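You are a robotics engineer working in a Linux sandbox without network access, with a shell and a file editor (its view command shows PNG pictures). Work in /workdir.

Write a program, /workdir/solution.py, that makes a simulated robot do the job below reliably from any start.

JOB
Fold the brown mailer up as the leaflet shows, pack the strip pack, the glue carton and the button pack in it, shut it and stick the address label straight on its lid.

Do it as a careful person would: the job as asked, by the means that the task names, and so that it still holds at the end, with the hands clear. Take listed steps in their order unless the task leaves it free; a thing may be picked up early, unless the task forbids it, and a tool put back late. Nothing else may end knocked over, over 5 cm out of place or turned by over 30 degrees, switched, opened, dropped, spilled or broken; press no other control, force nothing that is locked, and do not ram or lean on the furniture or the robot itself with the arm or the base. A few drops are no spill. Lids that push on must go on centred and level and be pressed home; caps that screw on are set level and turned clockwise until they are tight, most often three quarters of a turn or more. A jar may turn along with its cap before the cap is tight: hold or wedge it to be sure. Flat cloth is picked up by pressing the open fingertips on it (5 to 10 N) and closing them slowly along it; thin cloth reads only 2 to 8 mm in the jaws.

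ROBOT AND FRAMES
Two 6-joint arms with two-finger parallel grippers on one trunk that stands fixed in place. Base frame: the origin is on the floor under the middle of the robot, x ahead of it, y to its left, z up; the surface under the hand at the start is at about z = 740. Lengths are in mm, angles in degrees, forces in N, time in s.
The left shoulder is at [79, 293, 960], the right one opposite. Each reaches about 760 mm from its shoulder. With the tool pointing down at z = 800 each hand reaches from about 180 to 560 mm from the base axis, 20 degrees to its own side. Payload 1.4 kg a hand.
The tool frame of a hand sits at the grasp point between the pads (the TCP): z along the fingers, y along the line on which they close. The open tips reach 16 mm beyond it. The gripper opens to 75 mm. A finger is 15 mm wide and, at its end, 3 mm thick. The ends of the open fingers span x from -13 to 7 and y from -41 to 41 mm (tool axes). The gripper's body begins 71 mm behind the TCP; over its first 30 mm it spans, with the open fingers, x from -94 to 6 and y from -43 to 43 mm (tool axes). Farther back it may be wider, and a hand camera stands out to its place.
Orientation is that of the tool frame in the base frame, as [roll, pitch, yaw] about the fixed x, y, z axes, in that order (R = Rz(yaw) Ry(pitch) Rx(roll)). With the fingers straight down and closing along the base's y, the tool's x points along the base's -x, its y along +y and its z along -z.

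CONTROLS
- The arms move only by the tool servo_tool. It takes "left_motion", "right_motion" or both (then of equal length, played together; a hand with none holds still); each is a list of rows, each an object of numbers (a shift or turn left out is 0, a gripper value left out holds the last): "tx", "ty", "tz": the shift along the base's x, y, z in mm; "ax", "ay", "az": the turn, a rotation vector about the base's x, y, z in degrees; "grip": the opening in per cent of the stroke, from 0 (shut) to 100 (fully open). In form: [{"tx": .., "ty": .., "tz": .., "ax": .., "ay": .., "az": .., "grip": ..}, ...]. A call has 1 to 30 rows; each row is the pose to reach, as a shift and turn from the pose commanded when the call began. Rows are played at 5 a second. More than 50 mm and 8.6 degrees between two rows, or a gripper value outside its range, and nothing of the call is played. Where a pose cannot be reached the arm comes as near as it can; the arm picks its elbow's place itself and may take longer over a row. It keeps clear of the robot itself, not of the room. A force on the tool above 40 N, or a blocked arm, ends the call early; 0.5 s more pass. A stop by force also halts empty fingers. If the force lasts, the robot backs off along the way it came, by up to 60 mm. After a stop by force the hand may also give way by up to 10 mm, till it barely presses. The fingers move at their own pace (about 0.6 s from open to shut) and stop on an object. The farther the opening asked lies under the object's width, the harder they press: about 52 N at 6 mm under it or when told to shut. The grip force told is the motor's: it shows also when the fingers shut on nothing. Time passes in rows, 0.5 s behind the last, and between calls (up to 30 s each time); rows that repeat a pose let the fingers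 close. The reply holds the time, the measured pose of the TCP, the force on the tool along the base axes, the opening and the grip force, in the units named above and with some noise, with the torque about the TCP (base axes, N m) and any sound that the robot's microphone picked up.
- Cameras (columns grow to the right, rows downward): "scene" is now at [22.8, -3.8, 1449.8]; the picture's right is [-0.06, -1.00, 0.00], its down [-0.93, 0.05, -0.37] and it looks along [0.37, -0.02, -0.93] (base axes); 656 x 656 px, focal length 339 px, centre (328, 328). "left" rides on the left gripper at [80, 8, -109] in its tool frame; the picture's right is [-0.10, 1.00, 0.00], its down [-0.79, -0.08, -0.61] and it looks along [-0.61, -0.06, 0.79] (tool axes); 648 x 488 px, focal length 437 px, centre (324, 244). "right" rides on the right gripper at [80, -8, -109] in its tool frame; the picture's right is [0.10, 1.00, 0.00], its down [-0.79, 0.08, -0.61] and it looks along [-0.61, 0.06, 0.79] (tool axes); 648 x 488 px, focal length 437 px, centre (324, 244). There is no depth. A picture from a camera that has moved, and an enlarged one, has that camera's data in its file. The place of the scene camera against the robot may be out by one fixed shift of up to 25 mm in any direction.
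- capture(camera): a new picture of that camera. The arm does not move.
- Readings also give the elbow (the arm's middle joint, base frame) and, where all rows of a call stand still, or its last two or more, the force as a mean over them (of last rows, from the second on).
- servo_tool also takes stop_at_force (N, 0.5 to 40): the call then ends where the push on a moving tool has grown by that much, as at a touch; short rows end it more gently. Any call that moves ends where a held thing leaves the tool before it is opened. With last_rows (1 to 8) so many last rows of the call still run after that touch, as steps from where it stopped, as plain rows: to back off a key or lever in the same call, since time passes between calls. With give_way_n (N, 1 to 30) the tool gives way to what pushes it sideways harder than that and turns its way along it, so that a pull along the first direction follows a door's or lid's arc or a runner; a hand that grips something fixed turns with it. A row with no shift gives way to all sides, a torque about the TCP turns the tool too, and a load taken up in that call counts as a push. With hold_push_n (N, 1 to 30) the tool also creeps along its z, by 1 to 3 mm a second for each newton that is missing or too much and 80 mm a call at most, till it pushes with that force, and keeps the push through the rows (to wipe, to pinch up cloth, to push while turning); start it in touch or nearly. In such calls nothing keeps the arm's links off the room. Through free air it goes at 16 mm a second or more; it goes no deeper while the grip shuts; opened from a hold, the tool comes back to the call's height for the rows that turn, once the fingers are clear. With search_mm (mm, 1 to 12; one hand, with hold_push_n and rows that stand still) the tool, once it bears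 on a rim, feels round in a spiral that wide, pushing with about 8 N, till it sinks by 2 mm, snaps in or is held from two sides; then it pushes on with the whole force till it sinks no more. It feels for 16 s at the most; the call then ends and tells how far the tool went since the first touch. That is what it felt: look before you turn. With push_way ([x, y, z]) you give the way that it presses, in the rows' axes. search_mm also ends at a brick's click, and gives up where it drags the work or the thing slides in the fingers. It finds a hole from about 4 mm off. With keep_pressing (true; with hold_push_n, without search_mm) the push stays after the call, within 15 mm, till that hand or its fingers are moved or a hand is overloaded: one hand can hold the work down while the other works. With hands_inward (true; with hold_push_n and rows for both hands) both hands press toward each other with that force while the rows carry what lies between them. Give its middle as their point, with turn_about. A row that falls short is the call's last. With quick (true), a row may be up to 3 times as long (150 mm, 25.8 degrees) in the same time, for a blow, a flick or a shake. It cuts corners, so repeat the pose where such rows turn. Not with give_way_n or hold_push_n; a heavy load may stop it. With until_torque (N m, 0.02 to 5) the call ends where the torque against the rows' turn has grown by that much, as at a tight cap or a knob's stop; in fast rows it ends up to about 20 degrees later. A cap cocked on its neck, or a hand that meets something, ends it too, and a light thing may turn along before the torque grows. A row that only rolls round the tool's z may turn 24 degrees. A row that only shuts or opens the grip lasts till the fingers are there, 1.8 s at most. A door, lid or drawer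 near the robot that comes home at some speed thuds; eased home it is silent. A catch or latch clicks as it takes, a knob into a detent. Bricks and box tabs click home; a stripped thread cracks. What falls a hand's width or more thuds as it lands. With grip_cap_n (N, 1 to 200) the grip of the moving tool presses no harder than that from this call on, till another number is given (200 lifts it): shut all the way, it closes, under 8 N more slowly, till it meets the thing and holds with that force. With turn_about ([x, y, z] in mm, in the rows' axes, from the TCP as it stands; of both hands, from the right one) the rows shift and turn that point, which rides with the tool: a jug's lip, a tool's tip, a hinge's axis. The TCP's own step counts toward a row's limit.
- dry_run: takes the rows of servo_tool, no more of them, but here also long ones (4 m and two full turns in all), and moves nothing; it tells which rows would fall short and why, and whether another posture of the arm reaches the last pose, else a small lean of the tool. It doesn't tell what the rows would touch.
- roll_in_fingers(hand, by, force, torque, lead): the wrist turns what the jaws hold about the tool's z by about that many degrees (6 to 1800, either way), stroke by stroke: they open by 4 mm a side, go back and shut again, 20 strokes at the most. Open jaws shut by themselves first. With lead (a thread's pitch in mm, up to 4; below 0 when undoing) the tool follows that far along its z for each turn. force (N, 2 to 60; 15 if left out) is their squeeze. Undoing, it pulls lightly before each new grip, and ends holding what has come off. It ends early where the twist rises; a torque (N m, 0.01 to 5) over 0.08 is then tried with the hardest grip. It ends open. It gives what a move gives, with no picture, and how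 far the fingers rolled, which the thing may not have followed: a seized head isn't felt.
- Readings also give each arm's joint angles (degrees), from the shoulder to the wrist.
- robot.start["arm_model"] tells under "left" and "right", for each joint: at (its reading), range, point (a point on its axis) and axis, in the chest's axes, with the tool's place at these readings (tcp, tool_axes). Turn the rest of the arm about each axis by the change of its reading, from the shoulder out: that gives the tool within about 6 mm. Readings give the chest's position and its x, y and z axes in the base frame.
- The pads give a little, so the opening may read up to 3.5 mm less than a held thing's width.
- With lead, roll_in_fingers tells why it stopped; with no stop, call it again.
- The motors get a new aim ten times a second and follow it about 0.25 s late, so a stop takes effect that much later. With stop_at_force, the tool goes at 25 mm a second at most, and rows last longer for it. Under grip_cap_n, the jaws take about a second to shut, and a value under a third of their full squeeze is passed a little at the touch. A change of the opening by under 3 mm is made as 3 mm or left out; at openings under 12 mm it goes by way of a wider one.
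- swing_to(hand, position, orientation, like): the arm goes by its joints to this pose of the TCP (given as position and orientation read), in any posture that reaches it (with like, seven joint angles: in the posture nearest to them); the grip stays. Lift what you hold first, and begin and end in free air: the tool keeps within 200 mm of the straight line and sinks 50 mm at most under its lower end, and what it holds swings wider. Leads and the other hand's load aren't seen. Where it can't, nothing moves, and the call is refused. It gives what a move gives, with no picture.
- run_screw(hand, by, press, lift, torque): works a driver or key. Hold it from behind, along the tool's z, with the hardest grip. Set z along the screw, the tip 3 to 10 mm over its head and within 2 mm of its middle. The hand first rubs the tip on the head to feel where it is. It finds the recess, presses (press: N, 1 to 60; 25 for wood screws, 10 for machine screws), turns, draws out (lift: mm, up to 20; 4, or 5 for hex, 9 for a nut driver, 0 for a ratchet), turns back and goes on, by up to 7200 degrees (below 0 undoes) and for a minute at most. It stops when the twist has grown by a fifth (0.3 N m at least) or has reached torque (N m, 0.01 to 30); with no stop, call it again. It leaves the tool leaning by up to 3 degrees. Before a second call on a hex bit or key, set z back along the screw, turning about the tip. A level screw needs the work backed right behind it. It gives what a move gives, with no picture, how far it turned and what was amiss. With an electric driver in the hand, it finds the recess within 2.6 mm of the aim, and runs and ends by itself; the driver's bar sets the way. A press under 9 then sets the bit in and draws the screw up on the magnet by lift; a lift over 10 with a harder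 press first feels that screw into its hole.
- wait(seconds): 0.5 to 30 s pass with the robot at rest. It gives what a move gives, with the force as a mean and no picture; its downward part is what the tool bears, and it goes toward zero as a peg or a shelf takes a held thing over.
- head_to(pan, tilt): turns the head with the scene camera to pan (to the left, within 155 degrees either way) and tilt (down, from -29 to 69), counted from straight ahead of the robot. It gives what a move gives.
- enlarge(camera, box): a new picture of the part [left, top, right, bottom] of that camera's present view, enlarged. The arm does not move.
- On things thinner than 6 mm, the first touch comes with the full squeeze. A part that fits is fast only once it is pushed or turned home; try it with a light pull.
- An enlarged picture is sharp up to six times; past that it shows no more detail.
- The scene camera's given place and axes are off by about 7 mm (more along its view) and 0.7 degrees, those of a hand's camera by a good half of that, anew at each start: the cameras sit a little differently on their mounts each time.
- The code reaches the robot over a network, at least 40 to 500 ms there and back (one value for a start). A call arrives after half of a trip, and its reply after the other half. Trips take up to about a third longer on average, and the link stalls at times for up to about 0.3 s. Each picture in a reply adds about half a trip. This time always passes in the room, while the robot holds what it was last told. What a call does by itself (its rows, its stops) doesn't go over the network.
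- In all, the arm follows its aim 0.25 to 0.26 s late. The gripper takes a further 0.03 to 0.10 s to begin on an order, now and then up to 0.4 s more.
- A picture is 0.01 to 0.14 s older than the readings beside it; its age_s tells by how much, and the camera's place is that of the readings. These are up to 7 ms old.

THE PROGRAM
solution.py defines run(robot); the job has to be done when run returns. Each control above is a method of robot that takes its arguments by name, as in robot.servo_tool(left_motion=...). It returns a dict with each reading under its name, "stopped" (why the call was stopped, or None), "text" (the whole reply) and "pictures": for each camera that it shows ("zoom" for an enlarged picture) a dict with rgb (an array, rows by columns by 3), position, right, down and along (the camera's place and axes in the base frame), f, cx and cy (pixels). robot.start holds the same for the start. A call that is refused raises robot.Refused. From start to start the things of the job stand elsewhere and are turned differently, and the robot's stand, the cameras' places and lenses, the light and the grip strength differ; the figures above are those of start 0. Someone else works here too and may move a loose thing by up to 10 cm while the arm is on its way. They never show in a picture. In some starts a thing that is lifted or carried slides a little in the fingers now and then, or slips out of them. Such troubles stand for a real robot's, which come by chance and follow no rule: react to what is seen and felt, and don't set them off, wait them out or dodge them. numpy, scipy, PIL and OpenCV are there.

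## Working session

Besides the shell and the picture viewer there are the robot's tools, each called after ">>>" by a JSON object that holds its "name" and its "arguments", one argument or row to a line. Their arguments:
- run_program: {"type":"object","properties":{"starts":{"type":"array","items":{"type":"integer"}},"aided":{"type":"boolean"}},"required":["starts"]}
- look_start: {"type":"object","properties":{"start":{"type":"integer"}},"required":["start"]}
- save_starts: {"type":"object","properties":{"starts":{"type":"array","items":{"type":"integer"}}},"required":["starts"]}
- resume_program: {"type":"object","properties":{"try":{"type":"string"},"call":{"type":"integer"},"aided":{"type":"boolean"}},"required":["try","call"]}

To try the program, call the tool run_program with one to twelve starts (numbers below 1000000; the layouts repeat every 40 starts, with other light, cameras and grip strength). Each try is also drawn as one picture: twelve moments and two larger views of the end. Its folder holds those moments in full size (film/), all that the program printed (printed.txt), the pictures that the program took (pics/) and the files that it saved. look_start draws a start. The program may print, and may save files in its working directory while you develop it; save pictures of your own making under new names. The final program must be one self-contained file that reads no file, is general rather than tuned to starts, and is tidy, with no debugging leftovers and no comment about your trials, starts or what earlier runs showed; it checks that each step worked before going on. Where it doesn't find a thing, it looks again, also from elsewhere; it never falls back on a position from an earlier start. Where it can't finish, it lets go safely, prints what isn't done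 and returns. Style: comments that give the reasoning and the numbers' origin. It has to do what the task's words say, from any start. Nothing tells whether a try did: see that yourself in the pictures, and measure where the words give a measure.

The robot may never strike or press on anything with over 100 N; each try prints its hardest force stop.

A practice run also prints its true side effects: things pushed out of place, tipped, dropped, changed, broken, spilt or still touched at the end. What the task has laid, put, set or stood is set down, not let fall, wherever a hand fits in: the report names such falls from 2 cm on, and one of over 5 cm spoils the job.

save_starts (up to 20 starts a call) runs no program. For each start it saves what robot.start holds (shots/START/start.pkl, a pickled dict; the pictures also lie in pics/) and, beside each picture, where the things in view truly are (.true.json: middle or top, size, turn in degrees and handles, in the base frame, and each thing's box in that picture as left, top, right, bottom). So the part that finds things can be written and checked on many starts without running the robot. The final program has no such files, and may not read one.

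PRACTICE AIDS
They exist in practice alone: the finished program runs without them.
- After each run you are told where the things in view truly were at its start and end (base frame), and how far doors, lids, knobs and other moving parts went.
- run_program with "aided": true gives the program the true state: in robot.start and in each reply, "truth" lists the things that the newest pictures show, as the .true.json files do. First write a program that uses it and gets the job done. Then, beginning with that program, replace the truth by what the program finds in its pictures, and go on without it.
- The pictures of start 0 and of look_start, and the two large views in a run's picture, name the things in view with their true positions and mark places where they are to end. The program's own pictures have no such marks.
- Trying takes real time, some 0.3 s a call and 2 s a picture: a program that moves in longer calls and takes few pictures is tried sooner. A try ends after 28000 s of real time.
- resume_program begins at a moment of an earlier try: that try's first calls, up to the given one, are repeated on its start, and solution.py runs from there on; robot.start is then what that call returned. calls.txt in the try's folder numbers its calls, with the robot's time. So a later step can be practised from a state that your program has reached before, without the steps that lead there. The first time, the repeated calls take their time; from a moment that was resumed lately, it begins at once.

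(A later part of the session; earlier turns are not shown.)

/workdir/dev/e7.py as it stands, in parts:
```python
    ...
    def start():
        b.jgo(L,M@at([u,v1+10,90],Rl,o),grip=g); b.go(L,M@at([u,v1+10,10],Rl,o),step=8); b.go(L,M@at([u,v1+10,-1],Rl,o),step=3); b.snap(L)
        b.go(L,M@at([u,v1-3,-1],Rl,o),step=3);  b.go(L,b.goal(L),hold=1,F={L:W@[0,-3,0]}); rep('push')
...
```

View /workdir/v/m.png

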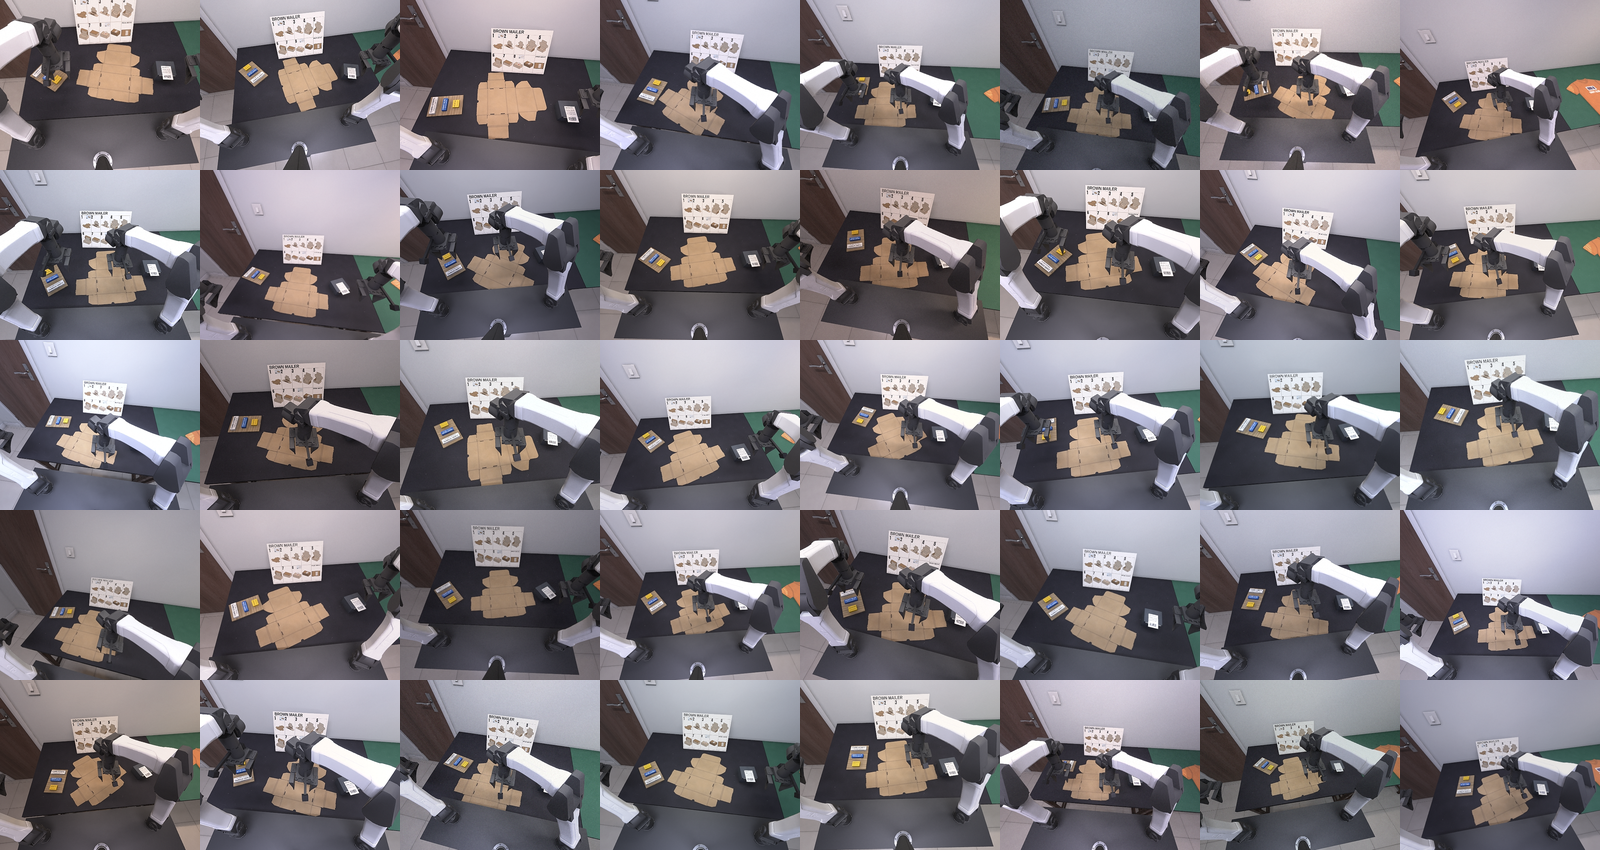

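```bash
cd /workdir && cat runs/065*/pics/491_zoom.json; echo; cat runs/063*/pics/475_scene.json; echo; python3 - <<'E'
import pickle,numpy as np
for s in range(0,40,2):
    d=pickle.load(open(f'shots/{s}/start.pkl','rb'))
    print(s,d['left_position'],d['right_position'],d['head pan, tilt'],d['chest position'],round(d['pictures']['scene']['f']),round(d['pictures']['left']['f']),round(d['pictures']['right']['f']),np.round(d['pictures']['scene']['position']))
print(d.keys())
E
```

```text
{"position": [25.5, -1.5, 1451.7], "right": [-0.0211, -0.9998, 0.0], "down": [-0.919, 0.0194, -0.3938], "along": [0.3938, -0.0083, -0.9192], "f": 2259.9, "cx": 554.0, "cy": 597.7, "age_s": 0.035}
{"position": [25.5, -1.5, 1451.7], "right": [-0.0211, -0.9998, 0.0], "down": [-0.919, 0.0194, -0.3938], "along": [0.3938, -0.0083, -0.9192], "f": 310.1, "cx": 328.0, "cy": 328.0, "age_s": 0.026}
0 [350.2, 186.8, 954.2] [268.2, -449.8, 978.4] [-3.2, 68.3] [-0.1, -0.0, 960.1] 339 437 437 [  23.   -4. 1450.]
2 [213.6, 614.1, 953.8] [307.6, -364.9, 951.9] [6.0, 61.0] [0.1, -0.1, 960.1] 338 437 437 [  35.    9. 1459.]
4 [293.5, 308.9, 954.3] [271.2, 23.6, 955.3] [3.7, 59.7] [0.1, 0.2, 959.9] 255 437 437 [  38.    5. 1461.]
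6 [312.3, 244.1, 955.1] [269.8, -48.7, 956.2] [0.8, 65.1] [-0.1, -0.1, 959.9] 270 437 437 [2.800e+01 1.000e+00 1.454e+03]
8 [331.2, 217.3, 993.5] [320.3, -93.7, 955.9] [-1.3, 58.8] [-0.0, 0.0, 960.1] 292 437 437 [  39.   -2. 1463.]
10 [311.9, 235.8, 1015.5] [322.3, -73.0, 956.4] [-4.2, 66.0] [0.1, 0.1, 959.9] 294 437 437 [  27.   -5. 1453.]
12 [163.9, 544.4, 1009.4] [268.8, 44.6, 955.2] [8.1, 65.6] [-0.1, 0.0, 959.8] 290 437 437 [  27.   10. 1453.]
14 [184.6, 631.4, 955.7] [269.1, 46.3, 955.0] [11.5, 60.5] [-0.0, -0.0, 960.1] 294 437 437 [  35.   16. 1460.]
16 [205.3, 616.3, 956.0] [268.7, -1.8, 955.7] [8.1, 57.1] [0.1, -0.0, 960.2] 274 437 437 [  41.   12. 1465.]
18 [278.3, 573.5, 956.1] [263.9, -69.0, 996.0] [-5.1, 57.5] [-0.1, -0.1, 959.8] 338 437 437 [  41.   -8. 1464.]
20 [195.5, 525.7, 1022.4] [272.8, -30.3, 955.0] [6.3, 64.1] [0.1, -0.0, 960.1] 257 437 437 [  30.    8. 1455.]
22 [243.5, 480.1, 1017.4] [312.3, -126.9, 955.1] [-4.3, 57.6] [0.1, 0.1, 960.0] 334 437 437 [  41.   -6. 1464.]
24 [188.2, 623.4, 955.1] [272.8, 6.8, 956.3] [13.3, 45.9] [0.0, -0.1, 959.8] 283 437 437 [  55.   24. 1484.]
26 [211.2, 513.6, 1025.8] [296.5, -399.2, 951.9] [1.8, 66.5] [-0.0, -0.0, 960.0] 282 437 437 [  26.    2. 1452.]
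28 [336.7, 406.1, 954.5] [267.3, 48.7, 955.8] [14.7, 62.4] [0.1, 0.1, 959.9] 333 437 437 [  31.   20. 1458.]
30 [234.7, 497.3, 993.0] [257.6, -81.4, 1016.1] [-7.7, 61.1] [-0.2, -0.1, 960.1] 281 437 437 [  35.  -11. 1459.]
32 [289.0, 562.8, 955.8] [324.6, -82.3, 956.6] [-5.0, 61.3] [0.2, -0.2, 960.0] 264 437 437 [  35.   -7. 1459.]
34 [185.4, 629.9, 955.5] [266.4, 54.8, 956.9] [11.8, 60.4] [0.1, 0.1, 960.1] 292 437 437 [  35.   17. 1460.]
36 [222.9, 503.3, 998.9] [322.7, -80.1, 955.7] [-1.2, 66.8] [-0.1, 0.0, 960.1] 310 437 437 [  26.   -2. 1452.]
38 [252.9, 477.4, 978.5] [305.9, -130.0, 1013.4] [-9.9, 59.0] [-0.1, 0.1, 960.1] 247 437 437 [  38.  -15. 1462.]
dict_keys(['stopped', 'text', 't', 'left_position', 'left_orientation', 'left_force', 'left_ft_torque', 'left_finger_gap', 'left_grasp_force', 'left_joint angles', 'left_elbow', 'right_position', 'right_orientation', 'right_force', 'right_ft_torque', 'right_finger_gap', 'right_grasp_force', 'right_joint angles', 'right_elbow', 'chest position', 'chest axes', 'head pan, tilt', 'pictures', 'arm_model'])
```

```bash
cd /workdir; ls; wc -l src/*; cat src/a_geom.py
```

```text
an1.py
an3.py
an4.py
an5.py
dev
dry.py
film.py
fit0.py
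fit1.py
fit2.py
geo.py
holdopt.py
lay.py
mk.sh
mont.py
off.py
over.py
pics
rect.py
runs
scan.py
shots
side.py
smoke.py
solution.py
src
start0
t1.py
t2.py
tools_list.py
v
  140 src/a_geom.py
  149 src/b_arm.py
  167 src/c_rig.py
  378 src/e_fold.py
   91 src/x_dev.py
  925 total
import re
import time

import cv2
import numpy as np
from scipy.ndimage import map_coordinates
from scipy.optimize import least_squares
from scipy.spatial.transform import Rotation

inv, norm = np.linalg.inv, np.linalg.norm
LEFT, RIGHT = 1, -1     # a hand is named by the sign of y on its side
TABLE = 740.0


class Failed(Exception):
    """A step did not work; the text says which."""


# ---------------------------------------------------------------- geometry (mm, degrees)

def turn(vector):
    return Rotation.from_rotvec(np.asarray(vector, float), degrees=True).as_matrix()


def turn_vector(matrix):
    return Rotation.from_matrix(matrix).as_rotvec(degrees=True)


def frame(origin=(0, 0, 0), axes=np.eye(3)):
    pose = np.eye(4)
    pose[:3, :3], pose[:3, 3] = axes, origin
    return pose


def flat(x, y, yaw, z=TABLE):
    return frame((x, y, z), turn((0, 0, yaw)))


def yaw_of(pose):
    return np.degrees(np.arctan2(pose[1, 0], pose[0, 0]))


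def carry(pose, points):
    return np.asarray(points, float) @ pose[:3, :3].T + pose[:3, 3]


def unit(vector):
    return np.asarray(vector, float) / norm(vector)


def cos(angle):
    return np.cos(np.radians(angle))


def sin(angle):
    return np.sin(np.radians(angle))


def span(start, end, step):
    return np.linspace(start, end, int(np.ceil(abs(end - start) / step)) + 1)


def blend(a, b, share):
    """The pose that lies this share of the way from a to b."""
    twist = turn_vector(b[:3, :3] @ a[:3, :3].T)
    return frame(a[:3, 3] + share * (b[:3, 3] - a[:3, 3]), turn(share * twist) @ a[:3, :3])


def rows_needed(a, b, step, twist):
    far = norm(b[:3, 3] - a[:3, 3]) / step
    return int(np.ceil(max(far, norm(turn_vector(b[:3, :3] @ a[:3, :3].T)) / twist, 0.1)))


# ---------------------------------------------------------------- the mailer
# Its frame: origin on the table under the middle of the floor panel, u (x) toward the lid,
# v (y) to the left. The outlines are those of the flat blank, measured in the pictures.

CARD = 2.8
FLOOR_U, FLOOR_V = 66.5, 108.3


def both_halves(half):
    half = np.array(half, float)
    return np.vstack([half, (half * [1, -1])[::-1]])


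def blank():
    """name: (parent, a point of the crease, its axis, outline). Paired panels are (name, side)."""
    panels = {
        'floor': (None, None, None, both_halves([(-66.5, 108.3), (66.5, 108.3)])),
        'front': ('floor', (-66.5, 0), (0, 1), both_halves([(-139, 105), (-66.5, 105)])),
        'back': ('floor', (66.5, 0), (0, -1), both_halves([(66.5, 105), (139.6, 105)])),
        'lid': ('back', (139.6, 0), (0, -1), both_halves([(139.6, 97.6), (269.1, 97.6)])),
        'tuck': ('lid', (269.1, 0), (0, -1),
                 both_halves([(269.1, 93), (315, 93), (326, 90), (334, 82), (336.5, 71)]))}
    ear = np.array([(69.5, 105), (137.5, 105), (134.5, 142), (121.5, 166), (73, 166), (69.5, 163)])
    wing = [(142, 97.6), (263, 97.6), (240, 161.5), (195, 161.5), (172, 145), (157, 131),
            (148, 119), (143.5, 108)]
    for s in (LEFT, RIGHT):
        for name, parent, crease, outline in (
                ('front ear', 'front', 105, ear * [-1, 1]), ('back ear', 'back', 105, ear),
                ('wing', 'lid', 97.6, wing),
                ('outer', 'floor', 108.3, [(-68, 108.3), (68, 108.3), (68, 181.3), (-68, 181.3)]),
                ('top', ('outer', s), 181.3, [(-64, 181.3), (64, 181.3), (64, 188.2), (-64, 188.2)]),
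                ('inner', ('top', s), 188.2, [(-64, 188.2), (64, 188.2), (61.3, 258), (-61.3, 258)])):
            panels[name, s] = (parent, (0, s * crease), (s, 0), np.array(outline, float) * [1, s])
    return panels


PANELS = blank()


def crease(name, angle):
    """The motion that folds a panel of the flat blank by this angle."""
    _, point, axis, _ = PANELS[name]
    pivot, fold = np.array([*point, CARD / 2]), turn(np.array([*axis, 0]) * angle)
    return frame(pivot - fold @ pivot, fold)


def panel_frames(pose, angles):
    frames = {'floor': pose}
    for name, (parent, *_) in PANELS.items():
        if parent:
            frames[name] = frames[parent] @ crease(name, angles.get(name, 0))
    return frames


def outward(outline):
    """Unit normals of a convex outline's edges, pointing out."""
    along = np.roll(outline, -1, 0) - outline
    normals = along[:, ::-1] * [1, -1] / norm(along, axis=1)[:, None]
    return normals * np.sign(np.sum(normals * (outline - outline.mean(0)), 1))[:, None]


def slab_distance(pose, outline, thickness, points):
    """From points to a convex outline that is thickened along its frame's z (never too large)."""
    local, normals = carry(inv(pose), points), outward(outline)
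    beside = (local[..., :2] @ normals.T - np.sum(normals * outline, 1)).max(-1)
    above = np.abs(local[..., 2] - thickness / 2) - thickness / 2
    return np.hypot(np.maximum(beside, 0), np.maximum(above, 0))
```

```bash
cd /workdir; cat src/b_arm.py src/c_rig.py
```

```text
# ---------------------------------------------------------------- one arm

JOINTS = [0, 1, 3, 4, 5, 6]     # the third of the seven readings is no joint
TIP = 16.0                      # the fingertips lie this far beyond the TCP
PALM = (6, 0, -71)              # the edge of the gripper's body between the fingers
# Friction makes each joint trail its command by this much (measured in free moves).
LAG = np.array([0.38, 1.4, 1.05, 1.15, 1.1, 0.95])
# N m per radian with which the joints pull toward their command.
STIFFNESS = np.array([80, 80, 80, 10, 10, 10.0])


def hand_balls(gap):
    """Balls (x, y, z, radius) in the tool frame that cover the gripper and its camera."""
    balls = [(x, y, -63, 14) for x in (-82, -57, -31, -6) for y in (-32, -11, 11, 32)]
    balls += [(-44, 0, -95, 32), (-44, 0, -125, 32), (-80, 0, -90, 20), (-44, 0, -166, 40),
              (80, 0, -115, 20), (45, 0, -115, 9), (15, 0, -115, 9)]
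    # A finger is a wedge: straight on the camera's side, sloping at 45 degrees on the other.
    for z, back, thick, count in ((14, -4, 2.5, 2), (6, -12, 4, 2), (-4, -22, 7, 3),
                                  (-14, -33, 12, 3), (-26, -48, 17, 3), (-41, -85, 24, 4)):
        balls += [(x, side * (gap + thick) / 2, z, thick / 2) for side in (1, -1)
                  for x in np.linspace(back + thick / 2, 7 - thick / 2, count)]
    return np.array(balls, float)


class Arm:
    """Kinematics of one arm, for many postures at once, as it is read and as it truly stands."""

    contact = (0, 0, TIP)       # the point of the hand that pushes

    def __init__(self, side, start):
        self.name = 'left' if side == LEFT else 'right'
        model, chest = start['arm_model'][self.name], np.array(start['chest position'])
        self.zero = np.array(model['at'])[JOINTS]
        self.limits = np.array(model['range'])[JOINTS].T
        self.points = np.array(model['point'])[JOINTS] + chest
        self.axes = np.array([unit(model['axis'][j]) for j in JOINTS])
        self.home = frame(model['tcp'] + chest, turn(turn_vector(np.array(model['tool_axes']).T)))
        # Rows: joint offsets, sag per N m of weight, shift and tilt of the arm's foot.
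        self.error = np.zeros((3, 6))
        self.gap = start[self.name + '_finger_gap']
        self.resync(start)

    def joints(self, reading):
        return np.array(reading[self.name + '_joint angles'])[JOINTS]

    def resync(self, reading):
        """Take the command to be where the arm stands."""
        self.aim = self.ordered = self.joints(reading)
        self.drag = np.zeros(6)
        self.command = self.nominal(self.aim)[0][0]

    def nominal(self, q):
        """Tool poses, joint points and joint axes by the robot's own model."""
        q = np.atleast_2d(q)
        spin, shift = np.tile(np.eye(3), (len(q), 1, 1)), np.zeros((len(q), 3))
        points, axes = [], []
        for point, axis, angle in zip(self.points, self.axes, (q - self.zero).T):
            points.append(spin @ point + shift)
            axes.append(spin @ axis)
            skew = np.cross(np.eye(3), axis)
            spin = spin @ (np.eye(3) + sin(angle)[:, None, None] * skew
                           + (1 - cos(angle))[:, None, None] * (skew @ skew))
            shift = points[-1] - spin @ point
        poses = np.tile(np.eye(4), (len(q), 1, 1))
        poses[:, :3, :3], poses[:, :3, 3] = spin, shift
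        return poses @ self.home, np.stack(points, 1), np.stack(axes, 1)

    def true(self, q, error=None):
        """The same with the calibrated errors."""
        offset, sag, foot = self.error if error is None else error
        poses, points, axes = self.nominal(q)
        # Rough masses (kg) of the links beyond each joint: only the load's shape matters.
        centres = [points[:, 1:3].mean(1), points[:, 2:4].mean(1), points[:, 4], points[:, 5],
                   (poses @ [-35, 0, -100, 1])[:, :3]]
        weight = np.zeros((len(poses), 6))
        for last, (mass, centre) in enumerate(zip((1.2, 0.9, 0.45, 0.4, 0.75), centres), 2):
            lever = np.cross(axes[:, :last], centre[:, None] - points[:, :last])
            weight[:, :last] -= 9.81e-3 * mass * lever[..., 2]
        poses, points, axes = self.nominal(q + offset + sag * weight)
        base = frame(self.points[0] + foot[:3], turn(foot[3:])) @ frame(-self.points[0])
        return base @ poses, carry(base, points), axes @ base[:3, :3].T

    def solve(self, goals):
        """Joint readings at which the tool truly has these poses, and by how much it misses."""
        goals = np.array(goals)
        out = goals[:, :2, 3] - self.points[0, :2]
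        q = np.tile([0, 35, 90, 50, 90, 0.0], (len(goals), 1))
        q[:, 0] = -np.degrees(np.arctan2(out[:, 1], out[:, 0]))
        for _ in range(30):
            poses, points, axes = self.true(q)
            twist = turn_vector(goals[:, :3, :3] @ poses[:, :3, :3].transpose(0, 2, 1))
            # A degree of twist counts like 3 mm.
            miss = np.hstack([goals[:, :3, 3] - poses[:, :3, 3], 3 * twist])
            if np.abs(miss).max() < 0.05:
                break
            slope = np.concatenate([np.radians(np.cross(axes, poses[:, None, :3, 3] - points)),
                                    3 * axes], 2)
            step = np.linalg.solve(slope @ slope.transpose(0, 2, 1) + 0.02 * np.eye(6),
                                   slope @ miss[..., None])[..., 0]
            step /= np.maximum(1, np.abs(step).max(1, keepdims=True) / 25)
            q = np.clip(q + step, self.limits[0] + 3, self.limits[1] - 3)
        return q, norm(miss, axis=1)

    def pose(self):
        """Where the tool is meant to stand now."""
        return self.true(self.aim)[0][0]

    def balls(self, q, gap):
        """Centres (postures, balls, 3) and radii of balls round hand, wrist and both long links."""
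        poses, points, axes = self.true(q)
        hand = hand_balls(gap)
        motor = points[:, 4] - 27 * axes[:, 4]
        links = [points[:, j] + share * (points[:, j - 1] - points[:, j])
                 for j in (3, 2) for share in (0, 0.2, 0.4, 0.6, 0.8)]
        centres = hand[:, :3] @ poses[:, :3, :3].transpose(0, 2, 1) + poses[:, None, :3, 3]
        centres = np.concatenate([centres, np.stack([points[:, 4], motor, *links], 1)], 1)
        return centres, np.r_[hand[:, 3], 38, 40, [45] * len(links)]

    def levers(self, q):
        """Metres that the fingertips move for a radian of each joint, and the joints' axes."""
        (pose,), (points,), (axes,) = self.nominal(q)
        return np.cross(axes, carry(pose, self.contact) - points) / 1000, axes

    def give(self, way):
        """Millimetres by which a newton along this direction holds the fingertips back."""
        return 1000 * np.sum((self.levers(self.aim)[0] @ way) ** 2 / STIFFNESS)

    def order(self, q, force):
        """The pose to command so that the joints come to q and the fingertips push with force."""
        # A joint that has moved 0.1 degrees one way is sliding that way against its friction.
        self.drag = np.clip(self.drag + (q - self.aim) / 0.1, -1, 1)
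        self.aim = q
        levers, axes = self.levers(q)
        wind = np.degrees(levers @ force / STIFFNESS)
        # A tool that stands some 25 degrees off its command counts as blocked.
        wind /= max(1, norm(wind @ axes) / 21)
        self.ordered = np.clip(q + LAG * self.drag + wind, self.limits[0] + 0.3, self.limits[1] - 0.3)
        return self.nominal(self.ordered)[0][0]

    def row(self, pose, gap):
        """The row of servo_tool that commands this pose."""
        change = np.r_[pose[:3, 3] - self.command[:3, 3],
                       turn_vector(pose[:3, :3] @ self.command[:3, :3].T)]
        row = dict(zip(('tx', 'ty', 'tz', 'ax', 'ay', 'az'), change.tolist()))
        if gap is not None:
            row['grip'] = float(np.clip(gap / 0.75, 0, 100))
        return row


# ---------------------------------------------------------------- moving both arms

def tool(point, fingers, camera, offset=(2, 0, TIP)):
    """Tool pose with its point `offset` at `point`, given where fingers and camera side face."""
    z = unit(fingers)
    y = unit(np.cross(z, camera))
    axes = np.c_[np.cross(y, z), y, z]
    return frame(point - axes @ offset, axes)


def mirrored(side, pose):
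    """Poses are written for the left hand; this gives the same for either."""
    flip = np.diag([1, side, 1, 1])
    return flip @ pose @ flip


def raised(pose, height):
    return frame((0, 0, height)) @ pose


def backed(pose, distance):
    return pose @ frame((0, 0, -distance))


class Rig:
    """The two arms, what is known to stand round them, and the ways to move them."""

    clicks = 0      # heard so far

    def __init__(self, robot):
        self.robot, self.reading = robot, robot.start
        self.arms = {side: Arm(side, robot.start) for side in (LEFT, RIGHT)}
        self.box = None         # the mailer's pose
        self.angles = {}        # and the angles of its creases
        self.obstacles = {}     # name: (pose, outline, height)

    def actual(self, side):
        arm = self.arms[side]
        return arm.true(arm.joints(self.reading))[0][0]

    def play(self, sides, postures, gap=None, force=(0, 0, 0)):
        """Take one arm, or a pair, through these postures; gap and force may change by row."""
        if np.isscalar(sides):
            sides, postures = [sides], [postures]
        count = len(postures[0])
        forces = np.broadcast_to(force, (len(sides), count, 3))
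        goals = [{side: (self.arms[side].order(q[k], push[k]), width)
                  for side, q, push in zip(sides, postures, forces)}
                 for k, width in enumerate(np.broadcast_to(gap, count))]
        while goals:
            goals = self.send(goals)

    def send(self, goals, **options):
        """One call of servo_tool toward these goals, {side: (pose, gap)}; returns those left."""
        rows, reached, last = [], [], {side: self.arms[side].command for side in goals[0]}
        for k, goal in enumerate(goals[:30]):
            # servo_tool allows 30 rows of 50 mm and 8.6 degrees.
            parts = max(rows_needed(last[side], goal[side][0], 49, 8.4) for side in goal)
            rows += [{side: (blend(last[side], pose, (n + 1) / parts), gap)
                      for side, (pose, gap) in goal.items()} for n in range(parts)]
            reached += [k] * (parts - 1) + [k + 1]
            last = {side: pose for side, (pose, _) in goal.items()}
        del rows[30:]
        self.reading = self.robot.servo_tool(**{
            self.arms[side].name + '_motion': [self.arms[side].row(*row[side]) for row in rows]
            for side in last}, **options)
        self.clicks += self.reading['text'].count('click')
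        for side, (pose, gap) in rows[-1].items():
            self.arms[side].command = pose
            self.arms[side].gap = self.arms[side].gap if gap is None else gap
        why = self.reading['stopped'] or ''
        # Card that slides between the jaws counts as a lost load. That ends the call and takes
        # the push off both hands, so both are sent on to where they were meant to be.
        slipped = re.search(r'row (\d+).*left the tool', why)
        if slipped:
            holding = {side: (arm.command, None) for side, arm in self.arms.items()}
            for arm in self.arms.values():
                arm.command = arm.nominal(arm.joints(self.reading))[0][0]
            done = min(reached[min(int(slipped[1]), len(rows)) - 1], len(goals) - 1)
            return [{**holding, **goal} for goal in goals[done:]]
        if why or 'short by' in self.reading['text']:
            for side in self.arms if why else last:
                self.arms[side].resync(self.reading)
            raise Failed('an arm was stopped on its way')
        return goals[reached[len(rows) - 1]:]

    def follow(self, side, poses, gap=None, force=(0, 0, 0)):
        postures, miss = self.arms[side].solve(poses)
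        if miss.max() > 2:
            raise Failed(f'the {self.arms[side].name} arm cannot reach its work')
        self.play(side, postures, gap, force)

    def line(self, side, goal, step=15, gap=None, force=(0, 0, 0)):
        """Straight to the goal, step mm a row."""
        start = self.arms[side].pose()
        count = rows_needed(start, goal, step, 6)
        self.follow(side, [blend(start, goal, (k + 1) / count) for k in range(count)], gap, force)

    def stay(self, side, gap=None, force=(0, 0, 0), rows=2):
        self.play(side, [self.arms[side].aim] * rows, gap, force)

    def squeeze(self, side, force, rows=4):
        """Shut the jaws with no more than this force, which also caps all later grips."""
        arm = self.arms[side]
        goals = [{side: (arm.command, 0)}] * rows
        while goals:
            goals = self.send(goals, grip_cap_n=force)

    def room(self, side, postures, gap, angles=None, ignore=()):
        """The clearance of an arm in these postures from each thing round it."""
        centres, radii = self.arms[side].balls(postures, gap)
        other = self.arms[-side]
        (theirs,), their_radii = other.balls(other.aim, other.gap)
        big, their_big = radii > 8, their_radii > 8
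        apart = norm(centres[:, big, None] - theirs[their_big], axis=3) - their_radii[their_big]
        # The plate that carries the arms reaches to x = 160, at z = 875 to 895.
        plate = np.hypot(np.maximum(centres[..., 0] - 160, 0),
                         np.maximum(np.abs(centres[..., 2] - 885) - 10, 0))
        gaps = {'arm': apart.min(2) - radii[big], 'plate': (plate - radii)[:, :-5],
                'table': centres[..., 2] - radii - TABLE}
        slabs = dict(self.obstacles)
        if self.box is not None:
            for name, pose in panel_frames(self.box, {**self.angles, **(angles or {})}).items():
                slabs[name] = (pose, PANELS[name][3], CARD)
        for name, slab in slabs.items():
            gaps[name] = slab_distance(*slab, centres) - radii
        return {name: gap.min(1) for name, gap in gaps.items() if name not in ignore}

    def parked(self, side):
        """Beside the mailer and high enough to pass over feeder, packs and side walls."""
        return mirrored(side, tool((330, 390, TABLE + 190), (sin(20), 0, -cos(20)), (-1, 0, 0)))

    def travel(self, side, goal, gap):
        """Through free air to the goal, by the route that keeps best clear of everything."""
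        arm, best = self.arms[side], (-np.inf, None)
        start, width = arm.pose(), max(gap, arm.gap)
        ways = [(0, 0, 0), (0, 0, 50), (0, 0, 110), (-50, 0, 80), (0, side * 70, 60),
                (-60, side * 110, 110)]
        poses = [frame(way) @ end for end in (start, goal) for way in ways]
        stops, miss = arm.solve(poses + [self.parked(side)])
        if miss[len(ways)] > 2:
            raise Failed(f'the {arm.name} arm cannot reach its work')
        stops[0] = arm.aim
        routes = [[0, k, *via, k + len(ways), len(ways)] for via in ([], [-1]) for k in range(len(ways))]
        for route in routes:
            path = [arm.aim]
            for q in stops[route[1:]]:
                path += list(np.linspace(path[-1], q, int(np.ceil(np.abs(q - path[-1]).max() / 5)) + 1)[1:])
            clear = np.min(list(self.room(side, path, width).values()), 0)
            # The arm cuts corners, so 30 mm are asked for, but less near the route's ends.
            tips = arm.true(path)[0][:, :3, 3]
            wanted = np.minimum(30, np.minimum(clear[0] + norm(tips - tips[0], axis=1) / 4,
                                               clear[-1] + norm(tips - tips[-1], axis=1) / 4))
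            score = (clear - wanted).min() - len(path) / 10
            if score > best[0]:
                best = (score, path, clear)
            if (clear - wanted).min() > -1:
                break
        if best[2].min() < min(0, best[2][0], best[2][-1]) - 1:
            raise Failed(f'the {arm.name} arm has no free way')
        self.play(side, best[1], gap)

    def park(self, *sides):
        for side in sides:
            self.travel(side, self.parked(side), self.arms[side].gap)
```

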